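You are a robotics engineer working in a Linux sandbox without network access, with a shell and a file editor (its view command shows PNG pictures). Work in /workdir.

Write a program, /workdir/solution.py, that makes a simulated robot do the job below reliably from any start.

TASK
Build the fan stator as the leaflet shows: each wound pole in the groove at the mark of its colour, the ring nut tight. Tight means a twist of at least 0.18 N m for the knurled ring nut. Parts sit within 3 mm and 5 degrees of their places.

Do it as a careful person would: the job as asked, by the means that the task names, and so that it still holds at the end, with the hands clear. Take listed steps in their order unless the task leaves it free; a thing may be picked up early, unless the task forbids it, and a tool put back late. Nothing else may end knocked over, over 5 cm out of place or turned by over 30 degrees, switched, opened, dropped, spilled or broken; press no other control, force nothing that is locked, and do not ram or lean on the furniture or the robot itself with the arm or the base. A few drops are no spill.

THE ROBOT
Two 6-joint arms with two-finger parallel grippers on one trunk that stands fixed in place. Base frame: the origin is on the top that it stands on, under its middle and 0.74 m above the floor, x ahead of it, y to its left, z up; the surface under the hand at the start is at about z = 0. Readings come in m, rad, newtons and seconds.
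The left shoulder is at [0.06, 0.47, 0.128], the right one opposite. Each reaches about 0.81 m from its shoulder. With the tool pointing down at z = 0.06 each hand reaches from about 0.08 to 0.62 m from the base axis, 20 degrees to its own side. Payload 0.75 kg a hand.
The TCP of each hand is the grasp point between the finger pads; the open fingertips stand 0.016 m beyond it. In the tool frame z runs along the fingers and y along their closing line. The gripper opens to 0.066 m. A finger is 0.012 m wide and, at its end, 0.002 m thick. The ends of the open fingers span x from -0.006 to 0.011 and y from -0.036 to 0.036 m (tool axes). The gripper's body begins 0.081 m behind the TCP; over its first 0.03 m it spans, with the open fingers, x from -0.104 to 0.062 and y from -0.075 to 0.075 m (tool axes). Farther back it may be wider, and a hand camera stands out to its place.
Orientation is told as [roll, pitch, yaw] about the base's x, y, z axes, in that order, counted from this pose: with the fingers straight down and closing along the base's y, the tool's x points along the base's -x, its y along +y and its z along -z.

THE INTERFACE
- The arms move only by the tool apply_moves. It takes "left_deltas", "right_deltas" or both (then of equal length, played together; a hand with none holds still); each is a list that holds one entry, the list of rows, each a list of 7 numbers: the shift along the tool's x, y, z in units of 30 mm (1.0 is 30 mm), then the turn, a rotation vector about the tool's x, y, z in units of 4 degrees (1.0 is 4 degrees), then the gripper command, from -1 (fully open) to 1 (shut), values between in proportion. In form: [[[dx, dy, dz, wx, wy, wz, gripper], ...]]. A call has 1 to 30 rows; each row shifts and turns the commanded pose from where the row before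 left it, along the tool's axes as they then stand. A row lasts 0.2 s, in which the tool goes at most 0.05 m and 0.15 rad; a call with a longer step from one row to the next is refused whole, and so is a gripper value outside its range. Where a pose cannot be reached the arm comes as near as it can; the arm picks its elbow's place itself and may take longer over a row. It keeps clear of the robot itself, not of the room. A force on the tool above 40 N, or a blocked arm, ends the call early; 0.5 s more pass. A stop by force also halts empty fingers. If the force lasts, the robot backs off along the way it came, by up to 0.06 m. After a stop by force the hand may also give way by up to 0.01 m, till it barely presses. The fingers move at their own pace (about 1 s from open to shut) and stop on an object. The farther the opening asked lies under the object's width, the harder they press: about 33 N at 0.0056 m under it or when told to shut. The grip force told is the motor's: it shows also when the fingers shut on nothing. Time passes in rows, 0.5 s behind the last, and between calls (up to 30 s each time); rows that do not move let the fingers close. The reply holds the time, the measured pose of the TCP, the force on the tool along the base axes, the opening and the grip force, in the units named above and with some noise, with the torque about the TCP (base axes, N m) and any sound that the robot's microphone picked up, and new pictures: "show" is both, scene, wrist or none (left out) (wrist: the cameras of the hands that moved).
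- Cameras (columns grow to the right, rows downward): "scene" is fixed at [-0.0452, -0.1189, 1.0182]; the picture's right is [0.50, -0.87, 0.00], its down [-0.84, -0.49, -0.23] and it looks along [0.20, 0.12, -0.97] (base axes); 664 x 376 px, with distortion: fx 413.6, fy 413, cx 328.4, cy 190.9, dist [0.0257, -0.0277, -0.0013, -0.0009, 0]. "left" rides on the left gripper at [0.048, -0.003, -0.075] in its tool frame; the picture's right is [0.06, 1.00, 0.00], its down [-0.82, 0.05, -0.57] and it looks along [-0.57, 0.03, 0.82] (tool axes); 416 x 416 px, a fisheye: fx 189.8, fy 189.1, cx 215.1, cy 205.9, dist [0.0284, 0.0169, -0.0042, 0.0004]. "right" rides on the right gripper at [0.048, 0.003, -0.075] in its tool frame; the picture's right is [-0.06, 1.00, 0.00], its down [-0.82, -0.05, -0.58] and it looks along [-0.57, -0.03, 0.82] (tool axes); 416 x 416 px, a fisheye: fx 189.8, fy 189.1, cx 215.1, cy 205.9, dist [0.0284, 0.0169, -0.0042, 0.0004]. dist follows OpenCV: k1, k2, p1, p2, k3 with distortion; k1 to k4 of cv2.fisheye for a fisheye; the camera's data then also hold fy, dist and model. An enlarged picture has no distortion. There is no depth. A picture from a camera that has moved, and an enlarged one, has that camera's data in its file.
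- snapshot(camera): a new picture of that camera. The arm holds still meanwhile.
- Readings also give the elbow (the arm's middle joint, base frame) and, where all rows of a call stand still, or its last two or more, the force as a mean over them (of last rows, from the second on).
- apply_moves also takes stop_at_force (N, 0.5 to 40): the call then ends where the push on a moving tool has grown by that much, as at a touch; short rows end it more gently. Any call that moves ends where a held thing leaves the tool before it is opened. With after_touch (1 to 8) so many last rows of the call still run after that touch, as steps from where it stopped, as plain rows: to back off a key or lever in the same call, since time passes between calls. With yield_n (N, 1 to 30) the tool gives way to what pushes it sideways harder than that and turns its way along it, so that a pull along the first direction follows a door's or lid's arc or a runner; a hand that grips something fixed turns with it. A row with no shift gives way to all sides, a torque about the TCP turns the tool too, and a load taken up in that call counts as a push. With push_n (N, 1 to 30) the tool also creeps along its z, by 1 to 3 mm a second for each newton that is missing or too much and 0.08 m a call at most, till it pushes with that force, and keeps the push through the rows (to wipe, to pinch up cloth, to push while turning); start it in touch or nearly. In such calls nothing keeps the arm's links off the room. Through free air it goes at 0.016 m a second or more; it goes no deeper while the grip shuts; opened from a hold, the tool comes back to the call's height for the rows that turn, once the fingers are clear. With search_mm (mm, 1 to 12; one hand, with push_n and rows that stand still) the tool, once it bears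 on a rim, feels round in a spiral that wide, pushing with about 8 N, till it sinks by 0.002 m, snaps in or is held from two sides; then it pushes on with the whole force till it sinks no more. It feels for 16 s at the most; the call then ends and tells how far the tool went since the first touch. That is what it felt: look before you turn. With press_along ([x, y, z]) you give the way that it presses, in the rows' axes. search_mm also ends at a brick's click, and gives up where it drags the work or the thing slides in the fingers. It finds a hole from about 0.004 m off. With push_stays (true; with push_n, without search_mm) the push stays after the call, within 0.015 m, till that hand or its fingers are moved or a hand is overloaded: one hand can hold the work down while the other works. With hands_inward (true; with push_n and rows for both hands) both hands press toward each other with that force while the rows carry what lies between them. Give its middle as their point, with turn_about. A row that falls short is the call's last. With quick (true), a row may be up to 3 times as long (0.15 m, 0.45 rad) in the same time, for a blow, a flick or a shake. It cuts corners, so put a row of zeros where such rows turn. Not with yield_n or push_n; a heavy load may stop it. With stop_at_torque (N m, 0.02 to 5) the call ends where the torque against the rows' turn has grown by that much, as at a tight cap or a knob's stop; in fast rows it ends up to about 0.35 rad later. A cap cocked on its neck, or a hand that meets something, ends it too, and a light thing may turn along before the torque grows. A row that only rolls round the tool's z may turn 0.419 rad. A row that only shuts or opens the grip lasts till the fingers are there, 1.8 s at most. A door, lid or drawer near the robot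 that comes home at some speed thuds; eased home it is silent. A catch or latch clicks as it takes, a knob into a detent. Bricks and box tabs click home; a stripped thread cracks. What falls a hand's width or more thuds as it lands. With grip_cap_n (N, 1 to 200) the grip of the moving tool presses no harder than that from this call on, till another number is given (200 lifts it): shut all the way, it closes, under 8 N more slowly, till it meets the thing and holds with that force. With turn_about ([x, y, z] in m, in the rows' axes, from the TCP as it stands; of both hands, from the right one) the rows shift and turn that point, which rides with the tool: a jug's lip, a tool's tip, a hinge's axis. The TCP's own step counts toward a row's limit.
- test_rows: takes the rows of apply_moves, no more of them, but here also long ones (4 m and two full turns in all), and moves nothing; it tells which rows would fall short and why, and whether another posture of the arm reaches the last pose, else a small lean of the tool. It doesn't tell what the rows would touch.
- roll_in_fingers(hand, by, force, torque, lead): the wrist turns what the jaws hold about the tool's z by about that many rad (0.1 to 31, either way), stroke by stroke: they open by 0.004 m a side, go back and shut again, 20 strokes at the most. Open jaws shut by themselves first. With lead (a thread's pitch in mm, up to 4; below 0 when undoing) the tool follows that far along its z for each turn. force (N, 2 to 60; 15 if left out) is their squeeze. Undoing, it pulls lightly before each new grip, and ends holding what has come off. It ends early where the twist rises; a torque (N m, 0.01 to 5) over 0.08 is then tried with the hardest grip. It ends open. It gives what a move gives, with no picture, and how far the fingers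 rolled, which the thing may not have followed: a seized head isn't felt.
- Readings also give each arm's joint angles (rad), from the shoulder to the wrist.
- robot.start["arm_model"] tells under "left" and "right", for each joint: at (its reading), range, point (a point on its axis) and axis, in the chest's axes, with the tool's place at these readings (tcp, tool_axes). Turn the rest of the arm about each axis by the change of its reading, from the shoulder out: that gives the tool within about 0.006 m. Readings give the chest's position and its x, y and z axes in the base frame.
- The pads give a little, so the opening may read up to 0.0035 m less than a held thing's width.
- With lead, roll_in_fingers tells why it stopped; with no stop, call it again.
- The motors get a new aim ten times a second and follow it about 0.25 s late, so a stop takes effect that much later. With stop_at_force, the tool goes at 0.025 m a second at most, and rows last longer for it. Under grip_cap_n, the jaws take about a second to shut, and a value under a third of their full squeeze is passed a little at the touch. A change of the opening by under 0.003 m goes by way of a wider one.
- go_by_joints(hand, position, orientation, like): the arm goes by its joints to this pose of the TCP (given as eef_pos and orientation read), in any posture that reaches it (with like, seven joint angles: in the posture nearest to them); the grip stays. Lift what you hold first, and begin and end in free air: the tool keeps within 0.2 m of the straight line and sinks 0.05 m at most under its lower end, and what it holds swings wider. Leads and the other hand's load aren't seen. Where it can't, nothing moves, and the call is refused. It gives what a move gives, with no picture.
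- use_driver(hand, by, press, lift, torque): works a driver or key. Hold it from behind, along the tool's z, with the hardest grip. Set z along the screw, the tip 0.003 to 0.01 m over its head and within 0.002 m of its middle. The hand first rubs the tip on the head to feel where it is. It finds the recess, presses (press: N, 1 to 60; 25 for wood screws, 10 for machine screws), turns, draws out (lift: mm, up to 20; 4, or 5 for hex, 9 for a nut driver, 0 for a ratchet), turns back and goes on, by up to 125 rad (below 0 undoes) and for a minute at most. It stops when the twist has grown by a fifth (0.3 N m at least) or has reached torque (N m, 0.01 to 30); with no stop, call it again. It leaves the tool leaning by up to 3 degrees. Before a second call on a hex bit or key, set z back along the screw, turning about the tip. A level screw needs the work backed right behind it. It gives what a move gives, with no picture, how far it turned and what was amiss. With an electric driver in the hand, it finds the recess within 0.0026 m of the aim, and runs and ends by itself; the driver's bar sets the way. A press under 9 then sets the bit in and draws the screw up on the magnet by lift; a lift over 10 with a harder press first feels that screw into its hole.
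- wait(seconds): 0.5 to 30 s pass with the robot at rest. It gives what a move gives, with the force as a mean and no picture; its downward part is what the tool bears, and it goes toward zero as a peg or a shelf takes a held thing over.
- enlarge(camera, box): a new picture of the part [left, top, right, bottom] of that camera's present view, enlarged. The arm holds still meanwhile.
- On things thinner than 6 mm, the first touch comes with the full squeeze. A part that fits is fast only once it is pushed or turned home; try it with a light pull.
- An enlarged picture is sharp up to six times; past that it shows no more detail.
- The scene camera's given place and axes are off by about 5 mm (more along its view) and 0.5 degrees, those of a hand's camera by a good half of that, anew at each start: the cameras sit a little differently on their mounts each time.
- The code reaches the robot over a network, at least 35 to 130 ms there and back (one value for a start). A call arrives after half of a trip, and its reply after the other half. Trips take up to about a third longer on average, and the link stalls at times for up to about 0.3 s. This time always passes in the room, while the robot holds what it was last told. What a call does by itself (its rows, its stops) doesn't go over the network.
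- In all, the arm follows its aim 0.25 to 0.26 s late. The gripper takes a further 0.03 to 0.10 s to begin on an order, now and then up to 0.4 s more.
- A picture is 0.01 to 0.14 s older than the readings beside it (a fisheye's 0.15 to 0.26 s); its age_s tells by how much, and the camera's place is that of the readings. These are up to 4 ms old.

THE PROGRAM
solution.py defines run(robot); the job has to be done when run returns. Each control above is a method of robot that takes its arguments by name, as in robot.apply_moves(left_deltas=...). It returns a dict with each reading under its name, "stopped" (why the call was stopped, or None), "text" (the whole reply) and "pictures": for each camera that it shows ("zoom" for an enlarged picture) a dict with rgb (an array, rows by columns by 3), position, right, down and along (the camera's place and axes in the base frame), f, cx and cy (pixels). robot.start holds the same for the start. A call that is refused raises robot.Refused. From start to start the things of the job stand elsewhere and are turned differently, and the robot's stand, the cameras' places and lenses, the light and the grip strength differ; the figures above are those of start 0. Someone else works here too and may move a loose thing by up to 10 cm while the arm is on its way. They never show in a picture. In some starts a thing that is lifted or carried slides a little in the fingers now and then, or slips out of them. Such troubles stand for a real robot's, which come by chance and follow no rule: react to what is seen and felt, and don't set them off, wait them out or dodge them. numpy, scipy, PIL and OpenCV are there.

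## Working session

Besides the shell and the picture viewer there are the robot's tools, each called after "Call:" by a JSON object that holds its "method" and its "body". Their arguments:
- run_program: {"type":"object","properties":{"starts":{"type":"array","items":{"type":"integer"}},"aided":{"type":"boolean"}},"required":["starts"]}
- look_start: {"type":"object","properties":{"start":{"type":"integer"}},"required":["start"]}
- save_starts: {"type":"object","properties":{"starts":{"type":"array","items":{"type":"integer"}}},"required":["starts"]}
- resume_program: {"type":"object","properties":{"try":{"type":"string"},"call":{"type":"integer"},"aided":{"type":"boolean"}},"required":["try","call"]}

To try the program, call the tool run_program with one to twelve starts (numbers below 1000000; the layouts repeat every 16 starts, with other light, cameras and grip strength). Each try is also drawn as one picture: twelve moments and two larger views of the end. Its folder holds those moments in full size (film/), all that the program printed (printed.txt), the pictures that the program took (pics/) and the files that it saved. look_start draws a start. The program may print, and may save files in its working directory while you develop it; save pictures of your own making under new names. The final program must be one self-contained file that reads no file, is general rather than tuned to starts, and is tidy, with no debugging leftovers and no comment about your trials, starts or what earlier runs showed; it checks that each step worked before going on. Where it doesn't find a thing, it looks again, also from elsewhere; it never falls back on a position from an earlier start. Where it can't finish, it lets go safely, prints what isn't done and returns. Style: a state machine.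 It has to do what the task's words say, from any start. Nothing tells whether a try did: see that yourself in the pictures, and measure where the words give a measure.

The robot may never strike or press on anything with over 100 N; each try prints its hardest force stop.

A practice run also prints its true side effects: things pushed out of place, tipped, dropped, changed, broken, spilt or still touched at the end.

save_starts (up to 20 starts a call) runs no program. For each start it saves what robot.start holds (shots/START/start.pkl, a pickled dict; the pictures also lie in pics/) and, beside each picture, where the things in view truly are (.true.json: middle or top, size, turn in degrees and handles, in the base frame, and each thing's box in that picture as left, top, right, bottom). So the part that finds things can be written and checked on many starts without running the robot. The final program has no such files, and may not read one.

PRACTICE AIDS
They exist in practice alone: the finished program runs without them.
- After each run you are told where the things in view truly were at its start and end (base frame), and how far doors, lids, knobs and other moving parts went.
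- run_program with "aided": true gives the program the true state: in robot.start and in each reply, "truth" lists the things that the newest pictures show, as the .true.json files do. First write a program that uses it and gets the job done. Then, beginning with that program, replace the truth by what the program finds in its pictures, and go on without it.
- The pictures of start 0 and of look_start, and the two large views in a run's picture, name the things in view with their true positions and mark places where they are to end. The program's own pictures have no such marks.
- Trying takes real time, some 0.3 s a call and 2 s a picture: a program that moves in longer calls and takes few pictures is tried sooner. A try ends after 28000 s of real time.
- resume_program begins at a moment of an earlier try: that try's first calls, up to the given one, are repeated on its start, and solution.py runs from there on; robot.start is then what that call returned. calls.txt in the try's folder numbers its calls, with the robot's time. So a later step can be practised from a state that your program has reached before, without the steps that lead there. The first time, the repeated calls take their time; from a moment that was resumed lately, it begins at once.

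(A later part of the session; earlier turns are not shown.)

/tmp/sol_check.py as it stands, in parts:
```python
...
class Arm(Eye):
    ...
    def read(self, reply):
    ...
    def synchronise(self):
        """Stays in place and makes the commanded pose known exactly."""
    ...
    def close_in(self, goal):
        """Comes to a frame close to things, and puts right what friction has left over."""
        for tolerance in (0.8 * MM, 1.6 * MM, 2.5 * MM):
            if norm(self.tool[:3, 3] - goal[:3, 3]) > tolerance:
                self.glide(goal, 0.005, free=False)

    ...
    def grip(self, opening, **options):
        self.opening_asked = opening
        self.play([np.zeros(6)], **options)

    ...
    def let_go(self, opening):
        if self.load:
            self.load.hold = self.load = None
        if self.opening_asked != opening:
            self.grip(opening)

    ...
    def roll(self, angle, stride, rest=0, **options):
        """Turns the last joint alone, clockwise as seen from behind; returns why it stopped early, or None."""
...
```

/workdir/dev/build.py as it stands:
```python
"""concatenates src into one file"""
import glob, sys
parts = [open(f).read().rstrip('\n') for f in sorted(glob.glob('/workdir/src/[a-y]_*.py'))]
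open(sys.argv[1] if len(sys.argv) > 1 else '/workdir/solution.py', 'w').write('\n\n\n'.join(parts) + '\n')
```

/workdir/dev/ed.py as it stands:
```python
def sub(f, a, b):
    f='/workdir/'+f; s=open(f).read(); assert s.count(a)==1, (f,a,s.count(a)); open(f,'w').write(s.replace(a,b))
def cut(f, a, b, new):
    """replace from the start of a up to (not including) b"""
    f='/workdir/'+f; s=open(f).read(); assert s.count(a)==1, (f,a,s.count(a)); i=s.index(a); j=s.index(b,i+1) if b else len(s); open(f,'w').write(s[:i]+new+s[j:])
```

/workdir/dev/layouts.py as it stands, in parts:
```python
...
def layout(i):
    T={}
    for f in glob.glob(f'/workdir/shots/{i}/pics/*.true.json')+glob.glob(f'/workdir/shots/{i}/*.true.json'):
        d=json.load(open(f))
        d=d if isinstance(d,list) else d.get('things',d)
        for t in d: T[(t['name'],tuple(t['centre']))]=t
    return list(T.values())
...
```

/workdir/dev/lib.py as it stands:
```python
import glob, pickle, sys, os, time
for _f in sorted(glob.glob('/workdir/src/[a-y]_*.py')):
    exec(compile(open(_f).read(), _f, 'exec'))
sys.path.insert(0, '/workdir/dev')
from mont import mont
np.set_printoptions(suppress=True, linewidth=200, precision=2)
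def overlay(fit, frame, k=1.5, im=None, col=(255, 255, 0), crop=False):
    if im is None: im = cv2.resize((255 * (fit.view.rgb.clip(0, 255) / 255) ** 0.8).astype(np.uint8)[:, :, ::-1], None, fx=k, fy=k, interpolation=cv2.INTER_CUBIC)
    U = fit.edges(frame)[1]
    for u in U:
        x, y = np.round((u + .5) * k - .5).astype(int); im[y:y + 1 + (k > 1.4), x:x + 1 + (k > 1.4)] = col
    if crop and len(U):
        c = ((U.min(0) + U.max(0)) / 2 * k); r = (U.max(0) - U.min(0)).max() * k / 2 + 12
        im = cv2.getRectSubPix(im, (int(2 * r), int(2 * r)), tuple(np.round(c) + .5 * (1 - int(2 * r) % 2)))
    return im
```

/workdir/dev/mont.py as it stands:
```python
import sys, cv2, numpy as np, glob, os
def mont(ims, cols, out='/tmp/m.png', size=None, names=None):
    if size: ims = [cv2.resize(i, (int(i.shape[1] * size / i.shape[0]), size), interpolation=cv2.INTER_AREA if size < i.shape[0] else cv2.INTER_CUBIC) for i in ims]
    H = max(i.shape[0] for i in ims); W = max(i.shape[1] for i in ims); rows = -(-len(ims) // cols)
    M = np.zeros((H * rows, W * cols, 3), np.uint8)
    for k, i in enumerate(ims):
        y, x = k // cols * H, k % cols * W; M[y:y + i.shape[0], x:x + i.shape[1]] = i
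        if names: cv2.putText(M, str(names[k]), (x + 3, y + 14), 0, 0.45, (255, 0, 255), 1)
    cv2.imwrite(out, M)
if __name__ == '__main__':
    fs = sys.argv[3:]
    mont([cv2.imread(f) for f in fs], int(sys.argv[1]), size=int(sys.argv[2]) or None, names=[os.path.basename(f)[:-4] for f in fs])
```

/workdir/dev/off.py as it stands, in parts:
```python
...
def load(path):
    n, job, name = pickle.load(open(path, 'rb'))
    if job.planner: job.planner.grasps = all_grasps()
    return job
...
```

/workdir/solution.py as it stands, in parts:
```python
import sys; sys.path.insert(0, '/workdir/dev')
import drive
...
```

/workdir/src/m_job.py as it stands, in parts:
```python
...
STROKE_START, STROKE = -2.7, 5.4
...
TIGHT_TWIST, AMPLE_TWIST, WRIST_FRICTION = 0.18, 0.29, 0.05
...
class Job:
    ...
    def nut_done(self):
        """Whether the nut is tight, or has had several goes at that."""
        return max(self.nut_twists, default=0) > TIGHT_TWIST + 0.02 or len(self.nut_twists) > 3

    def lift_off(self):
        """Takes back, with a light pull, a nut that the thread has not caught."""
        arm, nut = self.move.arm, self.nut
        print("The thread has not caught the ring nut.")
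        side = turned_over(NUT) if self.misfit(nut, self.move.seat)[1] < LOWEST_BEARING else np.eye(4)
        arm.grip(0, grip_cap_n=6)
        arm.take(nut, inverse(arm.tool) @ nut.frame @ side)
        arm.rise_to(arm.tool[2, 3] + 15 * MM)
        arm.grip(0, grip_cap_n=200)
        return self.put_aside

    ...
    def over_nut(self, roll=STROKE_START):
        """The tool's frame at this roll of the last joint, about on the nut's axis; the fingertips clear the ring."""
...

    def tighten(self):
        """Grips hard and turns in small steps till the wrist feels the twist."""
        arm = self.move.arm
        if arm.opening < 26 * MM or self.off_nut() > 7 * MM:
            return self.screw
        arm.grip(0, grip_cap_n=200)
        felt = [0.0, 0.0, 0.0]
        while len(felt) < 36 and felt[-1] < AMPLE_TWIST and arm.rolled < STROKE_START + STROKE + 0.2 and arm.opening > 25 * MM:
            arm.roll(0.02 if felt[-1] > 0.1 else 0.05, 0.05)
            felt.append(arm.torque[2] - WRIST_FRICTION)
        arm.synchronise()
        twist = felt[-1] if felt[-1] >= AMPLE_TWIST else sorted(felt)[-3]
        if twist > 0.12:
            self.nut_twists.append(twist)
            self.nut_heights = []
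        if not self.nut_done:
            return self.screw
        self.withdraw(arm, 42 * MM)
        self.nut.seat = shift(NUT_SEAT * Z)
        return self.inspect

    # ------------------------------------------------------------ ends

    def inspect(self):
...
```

```bash
cd /workdir && cat > /tmp/e5.py <<'EOF'
import sys; sys.path.insert(0,'/workdir/dev')
from ed import *
J='src/m_job.py'
cut(J,'''    def tighten(self):''','''        if not self.nut_done:
            return self.screw''','''    def tighten(self):
        """Grips afresh and hard, and turns in small steps till the wrist feels the twist or the pads slip."""
        arm, twist = self.move.arm, 0.0
        if arm.rolled > STROKE_START + STROKE - 0.9:
            return self.screw
        arm.let_go(36 * MM)
        arm.close_in(self.over_nut(arm.rolled))
        arm.grip(0, grip_cap_n=200)
        width = arm.opening
        for _ in range(18):
            arm.roll(0.03, 0.05)
            if arm.opening < width - 0.6 * MM:
                break
            twist = max(twist, arm.torque[2] - WRIST_FRICTION)
            if twist > AMPLE_TWIST:
                break
        else:
            arm.roll(0.4, 0.05, stop_at_torque=AMPLE_TWIST)
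        arm.synchronise()
        if twist > 0.12:
            self.nut_twists.append(twist)
            self.nut_heights = []
''')
cut(J,'''        """Whether the nut is tight, or has had several goes at that."""''','''    def lift_off''','''        """Whether the nut has an ample twist, a good one after two goes, or has had all its goes."""
        goes, twist = len(self.nut_twists), max(self.nut_twists, default=0)
        return twist > AMPLE_TWIST or goes > 1 and twist > TIGHT_TWIST + 0.03 or goes > 4

''')
EOF
python /tmp/e5.py; python dev/build.py; python -c "import ast;ast.parse(open('solution.py').read())"; wc solution.py
```

```text
  2335  14858 121385 solution.py
```

Call:
{"method": "run_program", "body": {"starts": [34,39,40,41]}}

```text
start 34: the program ran to its end; ended at 1071 s after 705 calls; force stops 0; side effects: none; picture: runs/043_start34/film.png
truly, at the start (base frame, m): red wound pole middle [0.207, 0.312, 0.031], turned -87.0 degrees; yellow wound pole middle [0.032, 0.337, 0.023], turned 40.0 degrees; blue wound pole middle [0.123, -0.154, 0.023], turned 100.0 degrees; red wound pole middle [0.101, 0.198, 0.019], turned -116.0 degrees; yellow wound pole middle [0.172, -0.257, 0.031], turned 168.0 degrees; blue wound pole middle [0.308, 0.418, 0.023], turned 78.0 degrees; red wound pole middle [0.069, 0.103, 0.023], turned -116.0 degrees; yellow wound pole middle [0.248, 0.25, 0.031], turned -83.0 degrees; blue wound pole middle [0.1, 0.277, 0.023], turned -162.0 degrees; connection ring middle [0.259, -0.184, 0.013], turned -85.0 degrees; knurled ring nut middle [0.255, -0.254, 0.015], turned -100.0 degrees; stator leaflet middle [0.481, 0.055, 0.133], turned -86.0 degrees; flux tin middle [0.54, -0.54, 0.018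], turned -78.0 degrees; pole board middle [0.22, 0.255, 0.004], turned -90.0 degrees; grease tin middle [0.61, -0.46, 0.03], turned -78.0 degrees; stator hub stand middle [0.22, 0.04, 0.034], turned -90.0 degrees
truly, at the end (base frame, m): red wound pole middle [0.239, 0.003, 0.041], turned -60.0 degrees; yellow wound pole middle [0.19, 0.012, 0.041], turned -139.0 degrees; blue wound pole middle [0.19, 0.062, 0.041], turned 140.0 degrees; red wound pole middle [0.24, 0.072, 0.041], turned 59.0 degrees; yellow wound pole middle [0.213, 0.076, 0.041], turned 100.0 degrees; blue wound pole middle [0.257, 0.051, 0.041], turned 20.0 degrees; red wound pole middle [0.18, 0.038, 0.041], turned 180.0 degrees; yellow wound pole middle [0.257, 0.023, 0.041], turned -21.0 degrees; blue wound pole middle [0.213, -0.002, 0.041], turned -100.0 degrees; connection ring middle [0.219, 0.038, 0.048], turned -177.0 degrees; knurled ring nut middle [0.22, 0.037, 0.059], turned 115.0 degrees; pole board middle [0.22, 0.255, 0.004], turned -90.0 degrees; flux tin middle [0.54, -0.54, 0.018], turned -78.0 degrees; ring board middle [0.226, -0.2, 0.004], turned -100.0 degrees; varnish tin middle [0.59, 0.57, 0.06], turned -78.0 degrees; grease tin middle [0.61, -0.46, 0.03], turned -78.0 degrees
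An arm was held up: stopped in row 10 (right hand): the held thing left the tool; the commanded pose is now the measured one
The yellow pole has slipped out of the fingers.
An arm was held up: stopped in row 1 (right hand): the held thing left the tool; the commanded pose is now the measured one
The blue pole has slipped out of the fingers.
The stator is built, and the ring nut is tight with 0.32 N m.

start 39: the program ran to its end; ended at 1089 s after 719 calls; force stops 0; side effects: none; picture: runs/043_start39/film.png
truly, at the start (base frame, m): red wound pole middle [0.314, 0.228, 0.031], turned 170.0 degrees; yellow wound pole middle [0.161, 0.328, 0.012], turned -121.0 degrees; blue wound pole middle [0.214, -0.23, 0.031], turned 108.0 degrees; red wound pole middle [0.21, 0.21, 0.031], turned -70.0 degrees; yellow wound pole middle [0.229, -0.398, 0.019], turned 167.0 degrees; blue wound pole middle [0.273, 0.35, 0.026], turned -114.0 degrees; red wound pole middle [0.058, -0.092, 0.023], turned -122.0 degrees; yellow wound pole middle [0.272, 0.166, 0.031], turned 141.0 degrees; blue wound pole middle [0.098, 0.213, 0.023], turned -35.0 degrees; connection ring middle [0.321, -0.186, 0.013], turned 40.0 degrees; knurled ring nut middle [0.311, -0.269, 0.015], turned -87.0 degrees; stator leaflet middle [0.491, -0.005, 0.133], turned -90.0 degrees; stator hub stand middle [0.27, -0.01, 0.034], turned -90.0 degrees; pole board middle [0.269, 0.233, 0.004], turned -96.0 degrees; ring board middle [0.276, -0.255, 0.004], turned -87.0 degrees
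truly, at the end (base frame, m): red wound pole middle [0.29, 0.02, 0.041], turned 59.0 degrees; yellow wound pole middle [0.263, 0.025, 0.041], turned 100.0 degrees; blue wound pole middle [0.306, 0.0, 0.041], turned 20.0 degrees; red wound pole middle [0.229, -0.013, 0.041], turned 179.0 degrees; yellow wound pole middle [0.306, -0.027, 0.041], turned -21.0 degrees; blue wound pole middle [0.239, 0.012, 0.041], turned 140.0 degrees; red wound pole middle [0.288, -0.048, 0.041], turned -61.0 degrees; yellow wound pole middle [0.239, -0.038, 0.041], turned -141.0 degrees; blue wound pole middle [0.262, -0.052, 0.041], turned -100.0 degrees; connection ring middle [0.27, -0.013, 0.048], turned -20.0 degrees; knurled ring nut middle [0.269, -0.013, 0.059], turned 77.0 degrees; ring board middle [0.276, -0.254, 0.004], turned -87.0 degrees; pole board middle [0.269, 0.233, 0.004], turned -96.0 degrees; varnish tin middle [0.64, 0.52, 0.06], turned -78.0 degrees; flux tin middle [0.59, -0.59, 0.018], turned -78.0 degrees; grease tin middle [0.66, -0.51, 0.03], turned -78.0 degrees
An arm was held up: stopped in row 9 (left hand): the held thing left the tool; the commanded pose is now the measured one
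The yellow pole has slipped out of the fingers.
An arm was held up: stopped in row 12 (left hand): the held thing left the tool; the commanded pose is now the measured one
The blue pole has slipped out of the fingers.
An arm was held up: stopped in row 9 (right hand): the held thing left the tool; the commanded pose is now the measured one
The connection ring has slipped out of the fingers.
The stator is built, and the ring nut is tight with 0.29 N m.

start 40: the program ran to its end; ended at 879 s after 580 calls; force stops 0; side effects: none; picture: runs/043_start40/film.png
truly, at the start (base frame, m): red wound pole middle [0.272, 0.265, 0.031], turned -175.0 degrees; yellow wound pole middle [-0.016, 0.282, 0.023], turned 72.0 degrees; blue wound pole middle [0.153, -0.16, 0.031], turned 34.0 degrees; red wound pole middle [0.112, 0.193, 0.019], turned -56.0 degrees; yellow wound pole middle [0.219, -0.313, 0.023], turned -30.0 degrees; blue wound pole middle [0.23, 0.353, 0.031], turned 77.0 degrees; red wound pole middle [0.203, -0.072, 0.031], turned -9.0 degrees; yellow wound pole middle [0.262, 0.167, 0.031], turned 105.0 degrees; blue wound pole middle [0.21, 0.253, 0.031], turned -90.0 degrees; connection ring middle [0.275, -0.107, 0.013], turned 1.0 degrees; knurled ring nut middle [0.263, -0.175, 0.015], turned 13.0 degrees; stator leaflet middle [0.469, 0.048, 0.133], turned -97.0 degrees; ring board middle [0.231, -0.158, 0.004], turned -88.0 degrees; stator hub stand middle [0.22, 0.04, 0.034], turned -90.0 degrees; pole board middle [0.228, 0.258, 0.004], turned -81.0 degrees
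truly, at the end (base frame, m): red wound pole middle [0.239, 0.005, 0.041], turned -60.0 degrees; yellow wound pole middle [0.213, 0.078, 0.041], turned 99.0 degrees; blue wound pole middle [0.19, 0.065, 0.041], turned 140.0 degrees; red wound pole middle [0.24, 0.074, 0.041], turned 60.0 degrees; yellow wound pole middle [0.257, 0.026, 0.041], turned -20.0 degrees; blue wound pole middle [0.213, 0.0, 0.041], turned -100.0 degrees; red wound pole middle [0.18, 0.039, 0.041], turned -180.0 degrees; yellow wound pole middle [0.19, 0.014, 0.041], turned -140.0 degrees; blue wound pole middle [0.257, 0.052, 0.041], turned 20.0 degrees; connection ring middle [0.219, 0.039, 0.048], turned 19.0 degrees; knurled ring nut middle [0.22, 0.039, 0.059], turned -46.0 degrees; pole board middle [0.228, 0.258, 0.004], turned -81.0 degrees; flux tin middle [0.54, -0.54, 0.018], turned -78.0 degrees; grease tin middle [0.61, -0.46, 0.03], turned -78.0 degrees; varnish tin middle [0.59, 0.57, 0.06], turned -78.0 degrees; ring board middle [0.231, -0.158, 0.004], turned -88.0 degrees
The stator is built, and the ring nut is tight with 0.32 N m.

start 41: the program ran to its end; ended at 958 s after 678 calls; force stops 0; side effects: none; picture: runs/043_start41/film.png
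truly, at the start (base frame, m): red wound pole middle [0.283, 0.34, 0.031], turned -109.0 degrees; yellow wound pole middle [0.25, 0.477, 0.023], turned 169.0 degrees; blue wound pole middle [0.105, -0.121, 0.012], turned -61.0 degrees; red wound pole middle [0.172, 0.236, 0.031], turned 175.0 degrees; yellow wound pole middle [0.025, -0.12, 0.023], turned 122.0 degrees; blue wound pole middle [0.375, 0.353, 0.023], turned 147.0 degrees; red wound pole middle [0.202, -0.027, 0.031], turned -69.0 degrees; yellow wound pole middle [0.223, 0.175, 0.025], turned -100.0 degrees; blue wound pole middle [0.171, 0.303, 0.031], turned -179.0 degrees; connection ring middle [0.294, -0.097, 0.013], turned -52.0 degrees; knurled ring nut middle [0.274, -0.205, 0.015], turned 23.0 degrees; stator leaflet middle [0.48, 0.088, 0.133], turned -86.0 degrees; ring board middle [0.234, -0.122, 0.004], turned -92.0 degrees; pole board middle [0.211, 0.303, 0.004], turned -90.0 degrees; stator hub stand middle [0.22, 0.09, 0.034], turned -90.0 degrees; varnish tin middle [0.59, 0.62, 0.06], turned -78.0 degrees
truly, at the end (base frame, m): red wound pole middle [0.18, 0.09, 0.041], turned -179.0 degrees; yellow wound pole middle [0.213, 0.129, 0.041], turned 100.0 degrees; blue wound pole middle [0.189, 0.116, 0.041], turned 140.0 degrees; red wound pole middle [0.239, 0.056, 0.041], turned -60.0 degrees; yellow wound pole middle [0.19, 0.064, 0.041], turned -138.0 degrees; blue wound pole middle [0.257, 0.104, 0.041], turned 21.0 degrees; red wound pole middle [0.239, 0.124, 0.041], turned 59.0 degrees; yellow wound pole middle [0.257, 0.076, 0.041], turned -22.0 degrees; blue wound pole middle [0.213, 0.051, 0.041], turned -100.0 degrees; connection ring middle [0.22, 0.09, 0.048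], turned -179.0 degrees; knurled ring nut middle [0.22, 0.09, 0.059], turned 9.0 degrees; pole board middle [0.211, 0.303, 0.004], turned -90.0 degrees; flux tin middle [0.54, -0.49, 0.018], turned -78.0 degrees; grease tin middle [0.61, -0.41, 0.03], turned -78.0 degrees; varnish tin middle [0.59, 0.62, 0.06], turned -78.0 degrees; ring board middle [0.234, -0.122, 0.004], turned -92.0 degrees
The stator is built, and the ring nut is tight with 0.32 N m.
```

```bash
cd /workdir; mkdir -p keep && cp solution.py keep/sol_043.py && cp -r src keep/src_043; cat dev/layouts.py | head -30; ls shots | tr '\n' ' '
```

```text
import json,glob,pickle
import numpy as np
def layout(i):
    T={}
    for f in glob.glob(f'/workdir/shots/{i}/pics/*.true.json')+glob.glob(f'/workdir/shots/{i}/*.true.json'):
        d=json.load(open(f))
        d=d if isinstance(d,list) else d.get('things',d)
        for t in d: T[(t['name'],tuple(t['centre']))]=t
    return list(T.values())
if __name__=='__main__':
    import matplotlib; matplotlib.use('Agg')
0 1 10 11 12 13 14 15 2 3 4 5 6 7 8 9 
```

View /workdir/runs/043_start39/film.png

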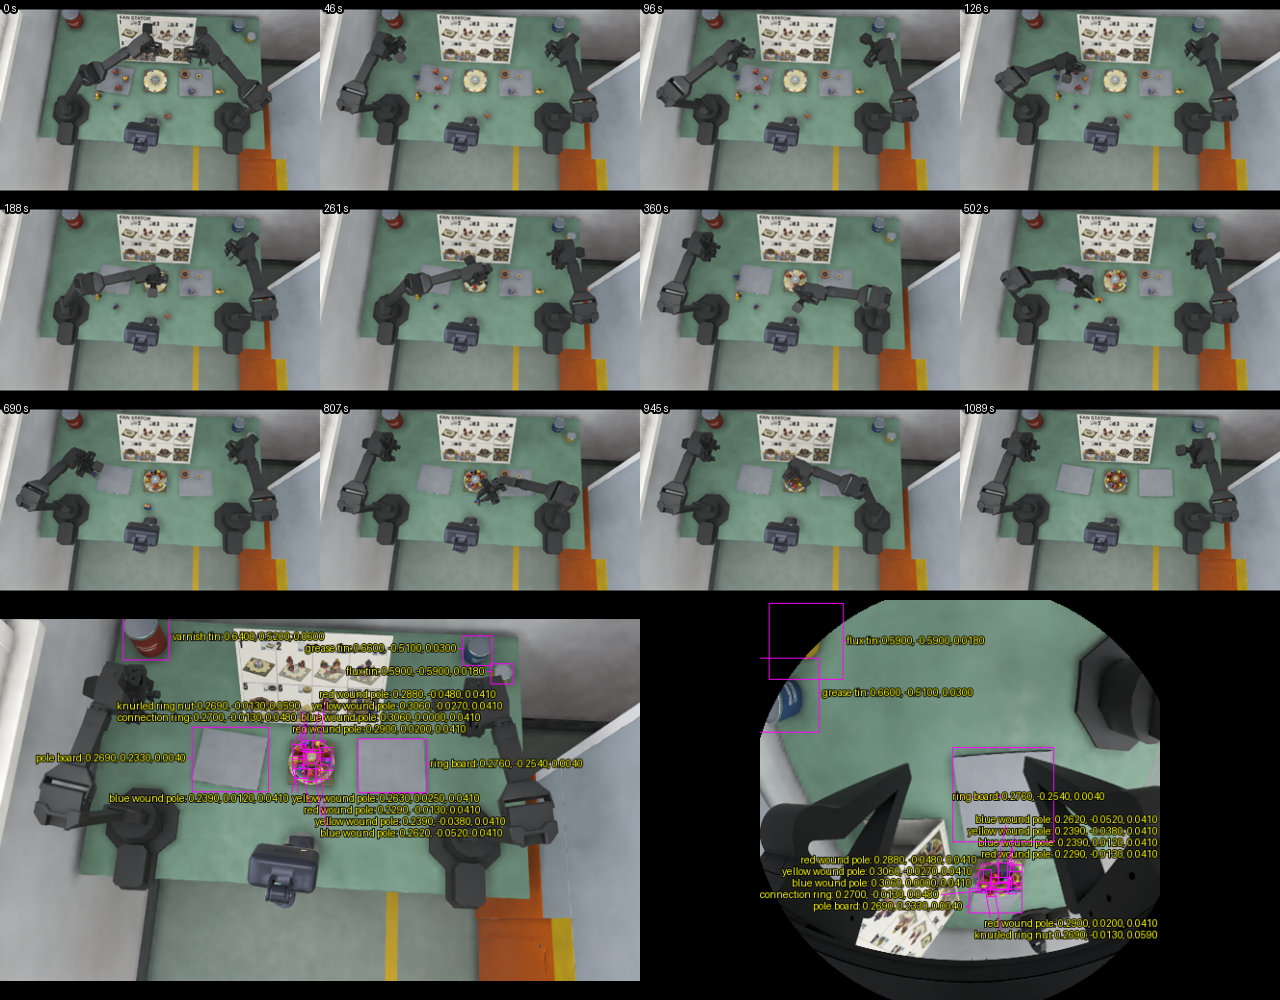

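```bash
cd /workdir/dev && python - <<'EOF'
from layouts import layout
import numpy as np, pickle
for i in range(16):
    L=layout(i); hub=[t for t in L if 'hub' in t['name']]
    s=pickle.load(open(f'/workdir/shots/{i}/start.pkl','rb'))
    print(i, hub and hub[0]['centre'], 'L', s['left_eef_pos'], np.round(s['left_joint angles'][:2],2), 'R', s['right_eef_pos'], np.round(s['right_joint angles'][:2],2))
for i in (13,14):
    print('layout',i)
    for t in layout(i):
        c=np.array(t['centre']); print('  ',t['name'],t['centre'],t['yaw'],t.get('tilt'),t['size'] if 'board' in t['name'] else '', 'R %.3f L %.3f'%(np.hypot(c[0]-.06,c[1]+.47),np.hypot(c[0]-.06,c[1]-.47)))
    s=pickle.load(open(f'/workdir/shots/{i}/start.pkl','rb')); print(s['left_joint angles']); print(s['arm_model']['left']['range'])
EOF
grep -n "PLAN\|PRINT\|tips\|examine.*OK" ../runs/037_start29/log.txt | cut -c1-200 | tail -32
```

```text
0 [0.22, 0.04, 0.034] L [0.3517, 0.0443, 0.216] [0.97 0.67] R [0.2882, -0.2067, 0.2892] [ 0.86 -0.01]
1 [0.22, 0.04, 0.034] L [0.3396, 0.1015, 0.2183] [0.92 0.38] R [0.3495, -0.2302, 0.2197] [0.69 0.06]
2 [0.22, 0.04, 0.034] L [0.3312, 0.1264, 0.2577] [0.9 0.3] R [0.396, -0.4704, 0.2543] [-0.   -0.07]
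3 [] L [0.3955, 0.4695, 0.2041] [ 0.   -0.07] R [0.2559, -0.3991, 0.3276] [ 0.35 -0.44]
4 [0.27, -0.01, 0.034] L [0.2902, 0.0011, 0.2168] [1.12 0.73] R [0.3363, -0.4233, 0.2923] [ 0.17 -0.24]
5 [0.27, 0.09, 0.034] L [0.3033, 0.1837, 0.2495] [0.87 0.07] R [0.3369, -0.1088, 0.2177] [0.92 0.35]
6 [0.27, -0.01, 0.034] L [0.2901, 0.008, 0.2165] [1.11 0.67] R [0.3421, -0.2418, 0.2628] [0.68 0.03]
7 [0.27, -0.01, 0.034] L [0.2898, 0.015, 0.2172] [1.1  0.62] R [0.284, -0.3076, 0.3467] [ 0.63 -0.19]
8 [0.22, 0.04, 0.034] L [0.3295, 0.1309, 0.2449] [0.9  0.28] R [0.3706, -0.1933, 0.2183] [0.73 0.2 ]
9 [0.22, 0.09, 0.034] L [0.3394, 0.2901, 0.2193] [ 0.57 -0.08] R [0.3412, -0.0963, 0.2416] [0.93 0.42]
10 [0.27, 0.09, 0.034] L [0.2954, 0.196, 0.2933] [0.86 0.04] R [0.3466, -0.0744, 0.2429] [0.94 0.54]
11 [0.22, 0.04, 0.034] L [0.3515, 0.0451, 0.2166] [0.97 0.66] R [0.3662, -0.2016, 0.2197] [0.72 0.17]
12 [0.27, -0.01, 0.034] L [0.3522, 0.0384, 0.2167] [0.98 0.72] R [0.3274, -0.2608, 0.2828] [ 0.66 -0.04]
13 [] L [0.2244, 0.4704, 0.1279] [ 0.   -0.94] R [0.3625, -0.4149, 0.3101] [ 0.18 -0.13]
14 [] L [0.2978, 0.4697, 0.2045] [ 0.   -0.73] R [0.3299, -0.3841, 0.3381] [ 0.31 -0.18]
15 [0.27, -0.01, 0.034] L [0.282, 0.0697, 0.2736] [1.06 0.42] R [0.2893, -0.2037, 0.3077] [0.86 0.02]
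layout 13
   red wound pole [0.345, 0.172, 0.031] -105.0 0  R 0.702 L 0.412
   yellow wound pole [0.195, 0.26, 0.031] -30.0 0  R 0.742 L 0.250
   blue wound pole [0.271, -0.336, 0.031] -6.0 0  R 0.250 L 0.833
   red wound pole [0.176, 0.079, 0.012] -65.0 90  R 0.561 L 0.408
   yellow wound pole [0.1, -0.325, 0.023] -131.0 0  R 0.150 L 0.796
   blue wound pole [0.3, 0.315, 0.023] 124.0 0  R 0.821 L 0.286
   red wound pole [0.201, -0.231, 0.031] 54.0 0  R 0.277 L 0.715
   yellow wound pole [0.344, 0.102, 0.031] -84.0 0  R 0.639 L 0.465
   blue wound pole [0.121, 0.141, 0.023] -129.0 0  R 0.614 L 0.335
   connection ring [0.327, -0.243, 0.013] -19.0 0  R 0.350 L 0.761
   knurled ring nut [0.355, -0.396, 0.012] 92.0 27  R 0.304 L 0.915
   pole board [0.288, 0.179, 0.004] -83.0 0 [0.2, 0.17, 0.008] R 0.688 L 0.370
   ring board [0.28, -0.298, 0.004] -84.0 0 [0.2, 0.17, 0.008] R 0.279 L 0.799
   varnish tin [0.64, 0.47, 0.06] -78.0 0  R 1.105 L 0.580
   grease tin [0.66, -0.56, 0.03] -78.0 0  R 0.607 L 1.192
   flux tin [0.59, -0.64, 0.018] -78.0 0  R 0.557 L 1.230
[0.005, -0.937, 0.0, 2.642, -0.009, 1.059, 0.0]
[[-3.05433, 3.05433], [-1.81514, 1.22173], [0.0, 0.0], [0.03491, 3.10669], [-3.05433, 3.05433], [-1.8326, 2.19911], [-3.05433, 3.05433]]
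layout 14
   red wound pole [0.242, 0.151, 0.031] -75.0 0  R 0.647 L 0.367
   yellow wound pole [0.081, 0.319, 0.023] -37.0 0  R 0.789 L 0.152
   blue wound pole [0.086, -0.277, 0.019] 87.0 90  R 0.195 L 0.747
   red wound pole [0.158, 0.107, 0.031] -140.0 0  R 0.585 L 0.376
   yellow wound pole [0.196, -0.3, 0.031] 98.0 0  R 0.218 L 0.782
   blue wound pole [0.373, 0.318, 0.023] -12.0 0  R 0.848 L 0.348
   red wound pole [0.064, -0.167, 0.023] 31.0 0  R 0.303 L 0.637
   yellow wound pole [0.262, 0.067, 0.031] 75.0 0  R 0.574 L 0.451
   blue wound pole [0.03, 0.182, 0.023] -118.0 0  R 0.653 L 0.290
   connection ring [0.245, -0.229, 0.013] -74.0 0  R 0.304 L 0.723
   knurled ring nut [0.257, -0.303, 0.015] 82.0 0  R 0.258 L 0.798
   varnish tin [0.59, 0.47, 0.06] -78.0 0  R 1.079 L 0.530
   ring board [0.22, -0.275, 0.004] -90.0 0 [0.2, 0.17, 0.008] R 0.252 L 0.762
   pole board [0.239, 0.155, 0.004] -99.0 0 [0.2, 0.17, 0.008] R 0.650 L 0.362
[0.003, -0.73, 0.0, 2.335, -0.002, 1.049, 0.002]
[[-3.05433, 3.05433], [-1.81514, 1.22173], [0.0, 0.0], [0.03491, 3.10669], [-3.05433, 3.05433], [-1.8326, 2.19911], [-3.05433, 3.05433]]
195:[218 t317]   PLAN ('1.3', 'right', 'yellow pole', [341 105 32], 'up', [0.0 -0.0 1.0], 'z', [-0.5 0.0 -0.9], 'y', [0 1 0], [46 0 35], 'op 26', 'seat') cpu 0.1
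197:[221 t327]   examine right yellow pole OK 1.11 [341 106 33] ('up', [0.02 0.00 1.00], 'low', [9.7]) true-err [-3 4 2] tilt 0 cpu 0.6
229:[250 t368]   PLAN ('6.2', 'right', 'yellow pole', [190 262 29], 'up', [0.0 0.0 1.0], 'z', [0.0 0.9 -0.5], 'y', [-1 0 0], [47 3 39], 'op 28', ('stand', [119 43 23], [0.0 0.0 1.0])) cpu 0.2
231:[252 t374]   examine right yellow pole OK 1.15 [193 262 28] ('up', [0.01 -0.01 1.00], 'low', [5.3]) true-err [-2 2 -3] tilt 0 cpu 0.6
234:[254 t374]   examine right blue pole OK 0.95 [299 317 20] ('up', [0.01 -0.02 1.00], 'low', [-2.7]) true-err [-1 2 -3] tilt 0 cpu 0.5
244:[272 t402]   examine right yellow pole OK 0.95 [117 45 22] ('up', [-0.00 0.01 1.00], 'low', [-1.1]) true-err [-4 4 -1] tilt 0 cpu 0.5
246:[273 t402]   PLAN ('0.2', 'right', 'yellow pole', [117 45 22], 'up', [-0.0 0.0 1.0], 'z', [0.0 0.0 -1.0], 'y', [0 1 0], [47 0 32], 'op 26', 'seat') cpu 0.2
248:[275 t408]   examine right yellow pole OK 0.96 [119 43 21] ('up', [0.00 -0.01 1.00], 'low', [-2.1]) true-err [-2 2 -2] tilt 0 cpu 0.8
279:[302 t440]   PLAN ('1.4', 'right', 'yellow pole', [101 -321 23], 'up', [-0.0 0.0 1.0], 'z', [0.3 0.0 -1.0], 'y', [-0 -1 -0], [49 0 34], 'op 26', ('stand', [119 -257 23], [0.0 0.0 1.0])) cpu 0.9
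281:[304 t445]   examine right yellow pole OK 1.11 [100 -324 23] ('up', [0.00 0.01 1.00], 'low', [-0.1]) true-err [0 1 -0] tilt 0 cpu 0.4
291:[322 t470]   examine right yellow pole OK 0.90 [118 -255 24] ('up', [0.02 -0.02 1.00], 'low', [1.2]) true-err [-0 2 1] tilt 0 cpu 0.5
293:[323 t470]   PLAN ('0.2', 'right', 'yellow pole', [118 -255 24], 'up', [0.0 -0.0 1.0], 'z', [0.0 0.0 -1.0], 'y', [0 1 0], [47 0 32], 'op 26', 'seat') cpu 0.1
295:[325 t477]   examine right yellow pole OK 1.00 [118 -255 23] ('up', [0.01 -0.00 1.00], 'low', [-0.2]) true-err [-0 2 -0] tilt 0 cpu 0.6
325:[354 t514]   PLAN ('0.2', 'right', 'blue pole', [271 -331 31], 'up', [0.0 0.0 1.0], 'z', [0.0 0.0 -1.0], 'y', [0 1 0], [47 0 32], 'op 26', 'seat') cpu 0.2
327:[356 t518]   examine right blue pole OK 1.19 [272 -333 32] ('up', [0.01 0.00 1.00], 'low', [9.2]) true-err [1 3 1] tilt 0 cpu 0.5
353:[380 t547]   PLAN ('1.3', 'right', 'blue pole', [118 141 23], 'up', [0.0 -0.0 1.0], 'z', [-0.3 0.0 -1.0], 'y', [0 1 0], [46 0 34], 'op 26', 'seat') cpu 0.1
355:[383 t555]   examine right blue pole OK 1.07 [118 142 20] ('up', [0.00 0.01 1.00], 'low', [-3.2]) true-err [-3 1 -3] tilt 0 cpu 0.5
357:[384 t555]   PLAN ('1.4', 'right', 'blue pole', [118 142 20], 'up', [0.0 0.0 1.0], 'z', [-0.3 0.0 -1.0], 'y', [-0 -1 0], [46 0 34], 'op 26', 'seat') cpu 0.1
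360:[386 t562]   examine right blue pole OK 1.20 [119 142 21] ('up', [-0.00 0.01 1.00], 'low', [-2.3]) true-err [-2 1 -2] tilt 0 cpu 0.6
387:[411 t594]   PLAN None cpu 0.1
388:[411 t594]   PLAN None cpu 0.2
389:[411 t594]   PLAN None cpu 0.0
391:[411 t594]   PLAN None cpu 0.2
392:[411 t594]   PLAN None cpu 0.1
393:[411 t594]   PLAN None cpu 0.0
395:[411 t594]   PLAN None cpu 0.1
396:[411 t594]   PLAN None cpu 0.2
397:[411 t594]   PLAN None cpu 0.0
399:[411 t594]   PLAN None cpu 0.1
400:[411 t594]   PLAN None cpu 0.1
401:[411 t594]   PLAN None cpu 0.0
403:[412 t600] PRINT Not done, because a blue pole could not be brought to the hub. Still to fit: blue pole, connection ring, ring nut - the nut is not tight.
```

View /workdir/runs/037_start30/film.png

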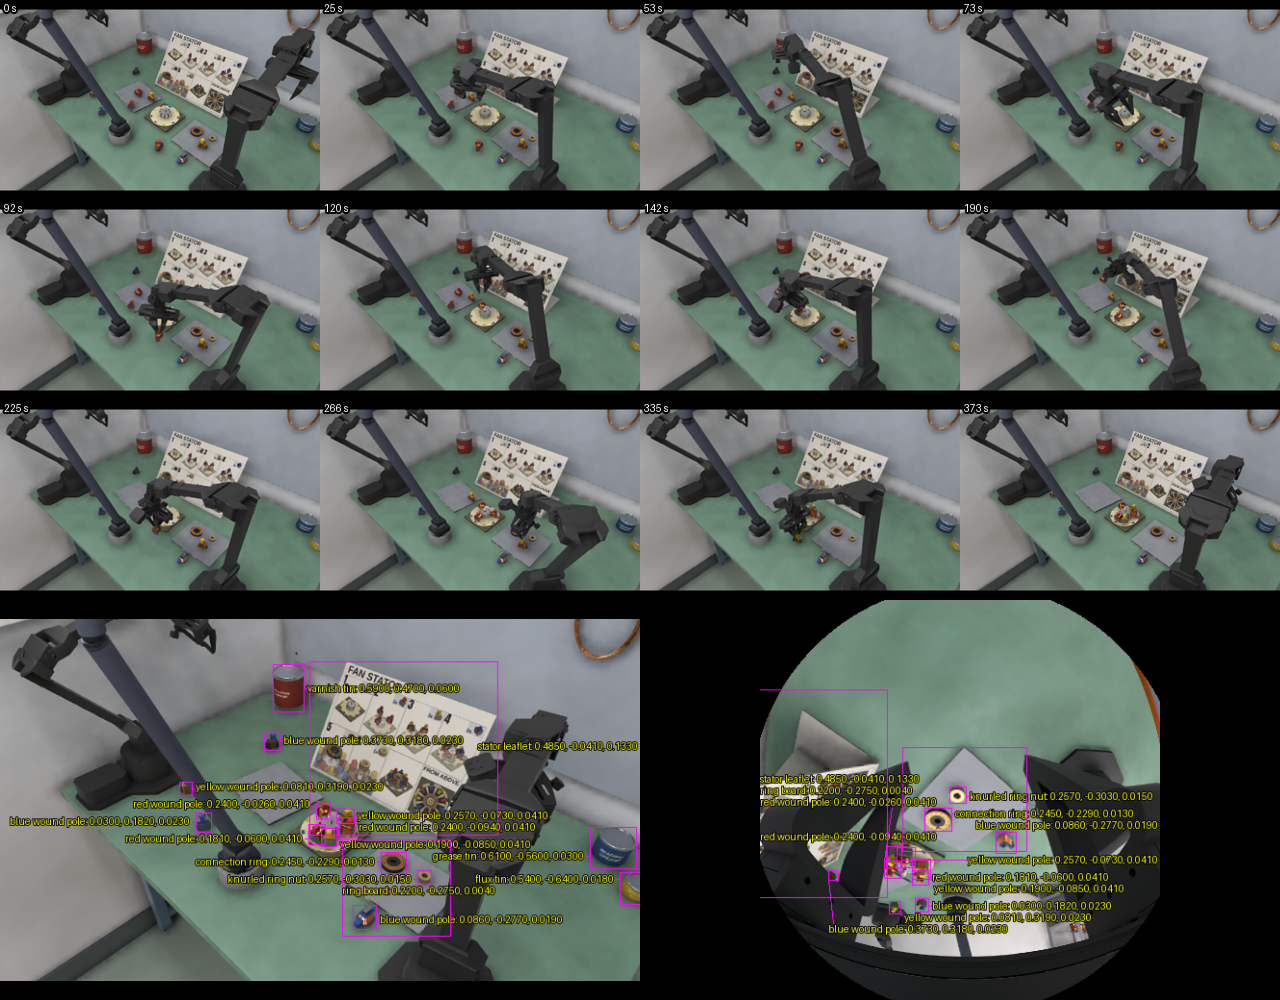

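```bash
cd /workdir; ls runs | head -40 | tr '\n' ' '; for d in runs/012_* runs/033_start14; do echo "== $d"; ls $d | head -8 | tr '\n' ' '; echo; head -c 3500 $d/printed.txt; done; ls dev
```

```text
002_start13 003_start13 004_start3 005_start3 006_start3 007_start0 007_start1 007_start15 007_start8 007_start9 008_start6 009_start6 010_start10 010_start13 010_start6 011_start13 012_start13 013_start6 014_start6 015_start6 016_start0 016_start13 016_start6 017_start6 018_start6 019_start6 020_start6 021_start6 022_start6 023_start0 024_start0 025_start0 025_start1 025_start2 025_start3 025_start4 025_start5 025_start6 025_start7 026_start5 == runs/012_start13
calls.txt film film.png log.pkl log.txt pics printed.txt solution.py 
== runs/033_start14
pics 
__pycache__
an1.py
ba.py
base.py
build.py
cal1.py
cal2.py
col1.py
col2.py
data1.py
drawlay.py
drive.py
ed.py
fit.py
fithub.py
fithub2.py
fitpole.py
harness.py
k1.py
k2.py
k3.py
layouts.py
ld.py
lib.py
m1.py
mont.py
off.py
plot.py
res.sh
show.py
st_ins.py
state_x1.pkl
stub.py
t1.py
t_ex.py
t_flip.py
t_hub.py
t_load.py
t_mast.py
t_mc.py
t_nut.py
t_pins.py
t_plan.py
t_plan2.py
t_pole.py
t_round.py
t_self.py
t_valley.py
t_why.py
t_why2.py
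t_yaw.py
v_ex.py
walls.py
x1.py
x10.py
x11.py
x2.py
x3.py
x4.py
x5.py
x6.py
x7.py
x8.py
x9.py
x_twist.pyhead: cannot open 'runs/033_start14/printed.txt' for reading: No such file or directory
```

```bash
cd /workdir && cat runs/012_start13/solution.py | head -70; cat runs/012_start13/log.txt | cut -c1-200 | head -70; ls runs/033_start14/pics; cat dev/walls.py | head -30
```

```text
import sys; sys.path.insert(0, '/workdir/dev')
from x4 import run
[2 t4] [ 0.   -0.75  2.5 ] [ 0.01 -0.76  2.51] [ 8. -5. 13.]  []
[3 t5] [ 0.04 -0.62  2.37] [ 0.04 -0.63  2.38] [ 2. -8. 12.]  []
[4 t6] [ 0.04 -0.56  2.31] [ 0.04 -0.56  2.32] [ 0. -2. 14.]  []
[5 t8] [ 0.04 -0.53  2.28] [ 0.05 -0.53  2.3 ] [ 8.  0. 16.]  []
[6 t8] [ 0.04 -0.5   2.25] [ 0.05 -0.5   2.26] [ 6.  2. 13.]  []
[7 t10] [ 0.04 -0.47  2.22] [ 0.04 -0.47  2.23] [ 5. -3. 15.]  []
[8 t11] [ 0.04 -0.44  2.19] [ 0.04 -0.47  2.21] [  0. -28.  17.]  ['the left upper arm leant on something, up to 16 N']
[9 t13] [ 0.04 -0.62  2.37] [ 0.03 -0.6   2.37] [-6. 17. -5.]  ['the left upper arm leant on something, up to 16 N']
[10 t14] [ 0.   -0.62  2.37] [ 0.01 -0.61  2.37] [ 8. 14.  0.]  []
[11 t15] [ 0.   -0.56  2.31] [ 0.01 -0.56  2.33] [ 5. -4. 17.]  []
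[12 t16] [ 0.   -0.53  2.28] [ 0.   -0.53  2.29] [ 4. -1. 12.]  []
[13 t17] [ 0.   -0.5   2.25] [ 0.   -0.51  2.26] [ 2. -6. 14.]  []
[14 t18] [ 0.   -0.47  2.22] [ 0.   -0.48  2.23] [ 0. -6. 15.]  []
[15 t19] [ 0.   -0.44  2.19] [-0.   -0.45  2.21] [-1. -5. 15.]  []
[16 t20] [ 0.   -0.41  2.16] [-0.01 -0.43  2.18] [ -7. -16.  17.]  ['the left upper arm leant on something, up to 12 N']
[17 t22] [ 0.   -0.62  2.37] [ 0.   -0.6   2.37] [ 1. 17.  0.]  ['the left upper arm leant on something, up to 15 N']
[18 t23] [-0.04 -0.62  2.37] [-0.04 -0.61  2.37] [-3. 12.  4.]  []
[19 t24] [-0.04 -0.56  2.31] [-0.04 -0.56  2.33] [ 1. -4. 15.]  []
[20 t25] [-0.04 -0.53  2.28] [-0.04 -0.53  2.3 ] [ 2. -4. 17.]  []
[21 t26] [-0.04 -0.5   2.25] [-0.04 -0.5   2.27] [-0. -4. 19.]  []
[22 t28] [-0.04 -0.47  2.22] [-0.04 -0.47  2.23] [-1. -2. 14.]  []
[23 t29] [-0.04 -0.44  2.19] [-0.04 -0.44  2.2 ] [-2. -2. 13.]  []
[24 t30] [-0.04 -0.41  2.16] [-0.04 -0.41  2.17] [-3.  2. 15.]  []
[25 t31] [-0.04 -0.38  2.13] [-0.04 -0.39  2.14] [ -5. -10.  11.]  ['the left upper arm leant on something, up to 11 N']
[26 t32] [-0.04 -0.62  2.37] [-0.04 -0.6   2.37] [ 1. 23. -1.]  ['the left upper arm leant on something, up to 12 N']
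[27 t34] [-0.08 -0.62  2.37] [-0.08 -0.6   2.37] [ 3. 19.  3.]  []
[28 t35] [-0.08 -0.56  2.31] [-0.08 -0.56  2.33] [ 4. -5. 21.]  []
[29 t36] [-0.08 -0.53  2.28] [-0.07 -0.54  2.3 ] [ 6. -8. 23.]  []
[30 t37] [-0.08 -0.5   2.25] [-0.07 -0.51  2.27] [  9. -11.  24.]  []
[31 t38] [-0.08 -0.47  2.22] [-0.07 -0.48  2.24] [ 11. -10.  20.]  []
[32 t39] [-0.08 -0.44  2.19] [-0.07 -0.45  2.21] [ 14. -12.  21.]  []
[33 t40] [-0.08 -0.41  2.16] [-0.07 -0.42  2.18] [ 15. -13.  22.]  []
[34 t41] [-0.08 -0.38  2.13] [-0.06 -0.39  2.15] [ 18. -12.  20.]  []
[35 t42] [-0.08 -0.35  2.1 ] [-0.06 -0.37  2.13] [ 18. -24.  27.]  ['the left upper arm leant on something, up to 21 N']
[36 t44] [-0.08 -0.62  2.37] [-0.06 -0.38  2.13] [0. 0. 0.] stopped in row 3 (left hand): the arm wa ['the left upper arm leant on something, up to 37 N']
[37 t45] [-0.12 -0.62  2.37] [-0.09 -0.6   2.35] [ 31.  18. -24.]  []
[38 t46] [-0.12 -0.56  2.31] [-0.1  -0.57  2.32] [25. -8. 10.]  []
[39 t47] [-0.12 -0.53  2.28] [-0.1  -0.54  2.3 ] [ 25. -11.  19.]  []
[40 t48] [-0.12 -0.5   2.25] [-0.09 -0.52  2.28] [0. 0. 0.] stopped in row 2 (left hand): the force  []
[41 t50] [-0.12 -0.62  2.37] [-0.09 -0.62  2.36] [ 28.   1. -10.]  []
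000_left.json
000_left.png
000_right.json
000_right.png
000_scene.json
000_scene.png
import sys; sys.path.insert(0,'/workdir/dev')
from base import *
from mont import mont
ims=[]
for i,hub in [(3,(.27,-.01)),(7,(.27,-.01)),(1,(.22,.04)),(11,(.22,.04))]:
    s=pickle.load(open(f'shots/{i}/start.pkl','rb')); p=s['pictures']['scene']
    xs=np.arange(0.85,-0.45,-0.0035); ys=np.arange(0.85,-1.1,-0.0035)
    X,Y=np.meshgrid(xs,ys,indexing='ij'); P=np.c_[X.ravel(),Y.ravel(),0*X.ravel()]
    u=project(p,P).reshape(*X.shape,2).astype(np.float32)
    im=cv2.remap(p['rgb'][:,:,::-1].copy(),u[...,0],u[...,1],cv2.INTER_LINEAR)
    for y in np.arange(-1,0.81,0.2):
        c=int((0.85-y)/0.0035); cv2.line(im,(c,0),(c,999),(255,255,255),1); cv2.putText(im,'%.1f'%y,(c,12),0,0.4,(0,0,255))
    for x in np.arange(-.4,0.81,0.2):
        c=int((0.85-x)/0.0035); cv2.line(im,(0,c),(999,c),(255,255,255),1); cv2.putText(im,'%.1f'%x,(0,c),0,0.4,(0,0,255))
    ims.append(im)
mont(ims,2)
```

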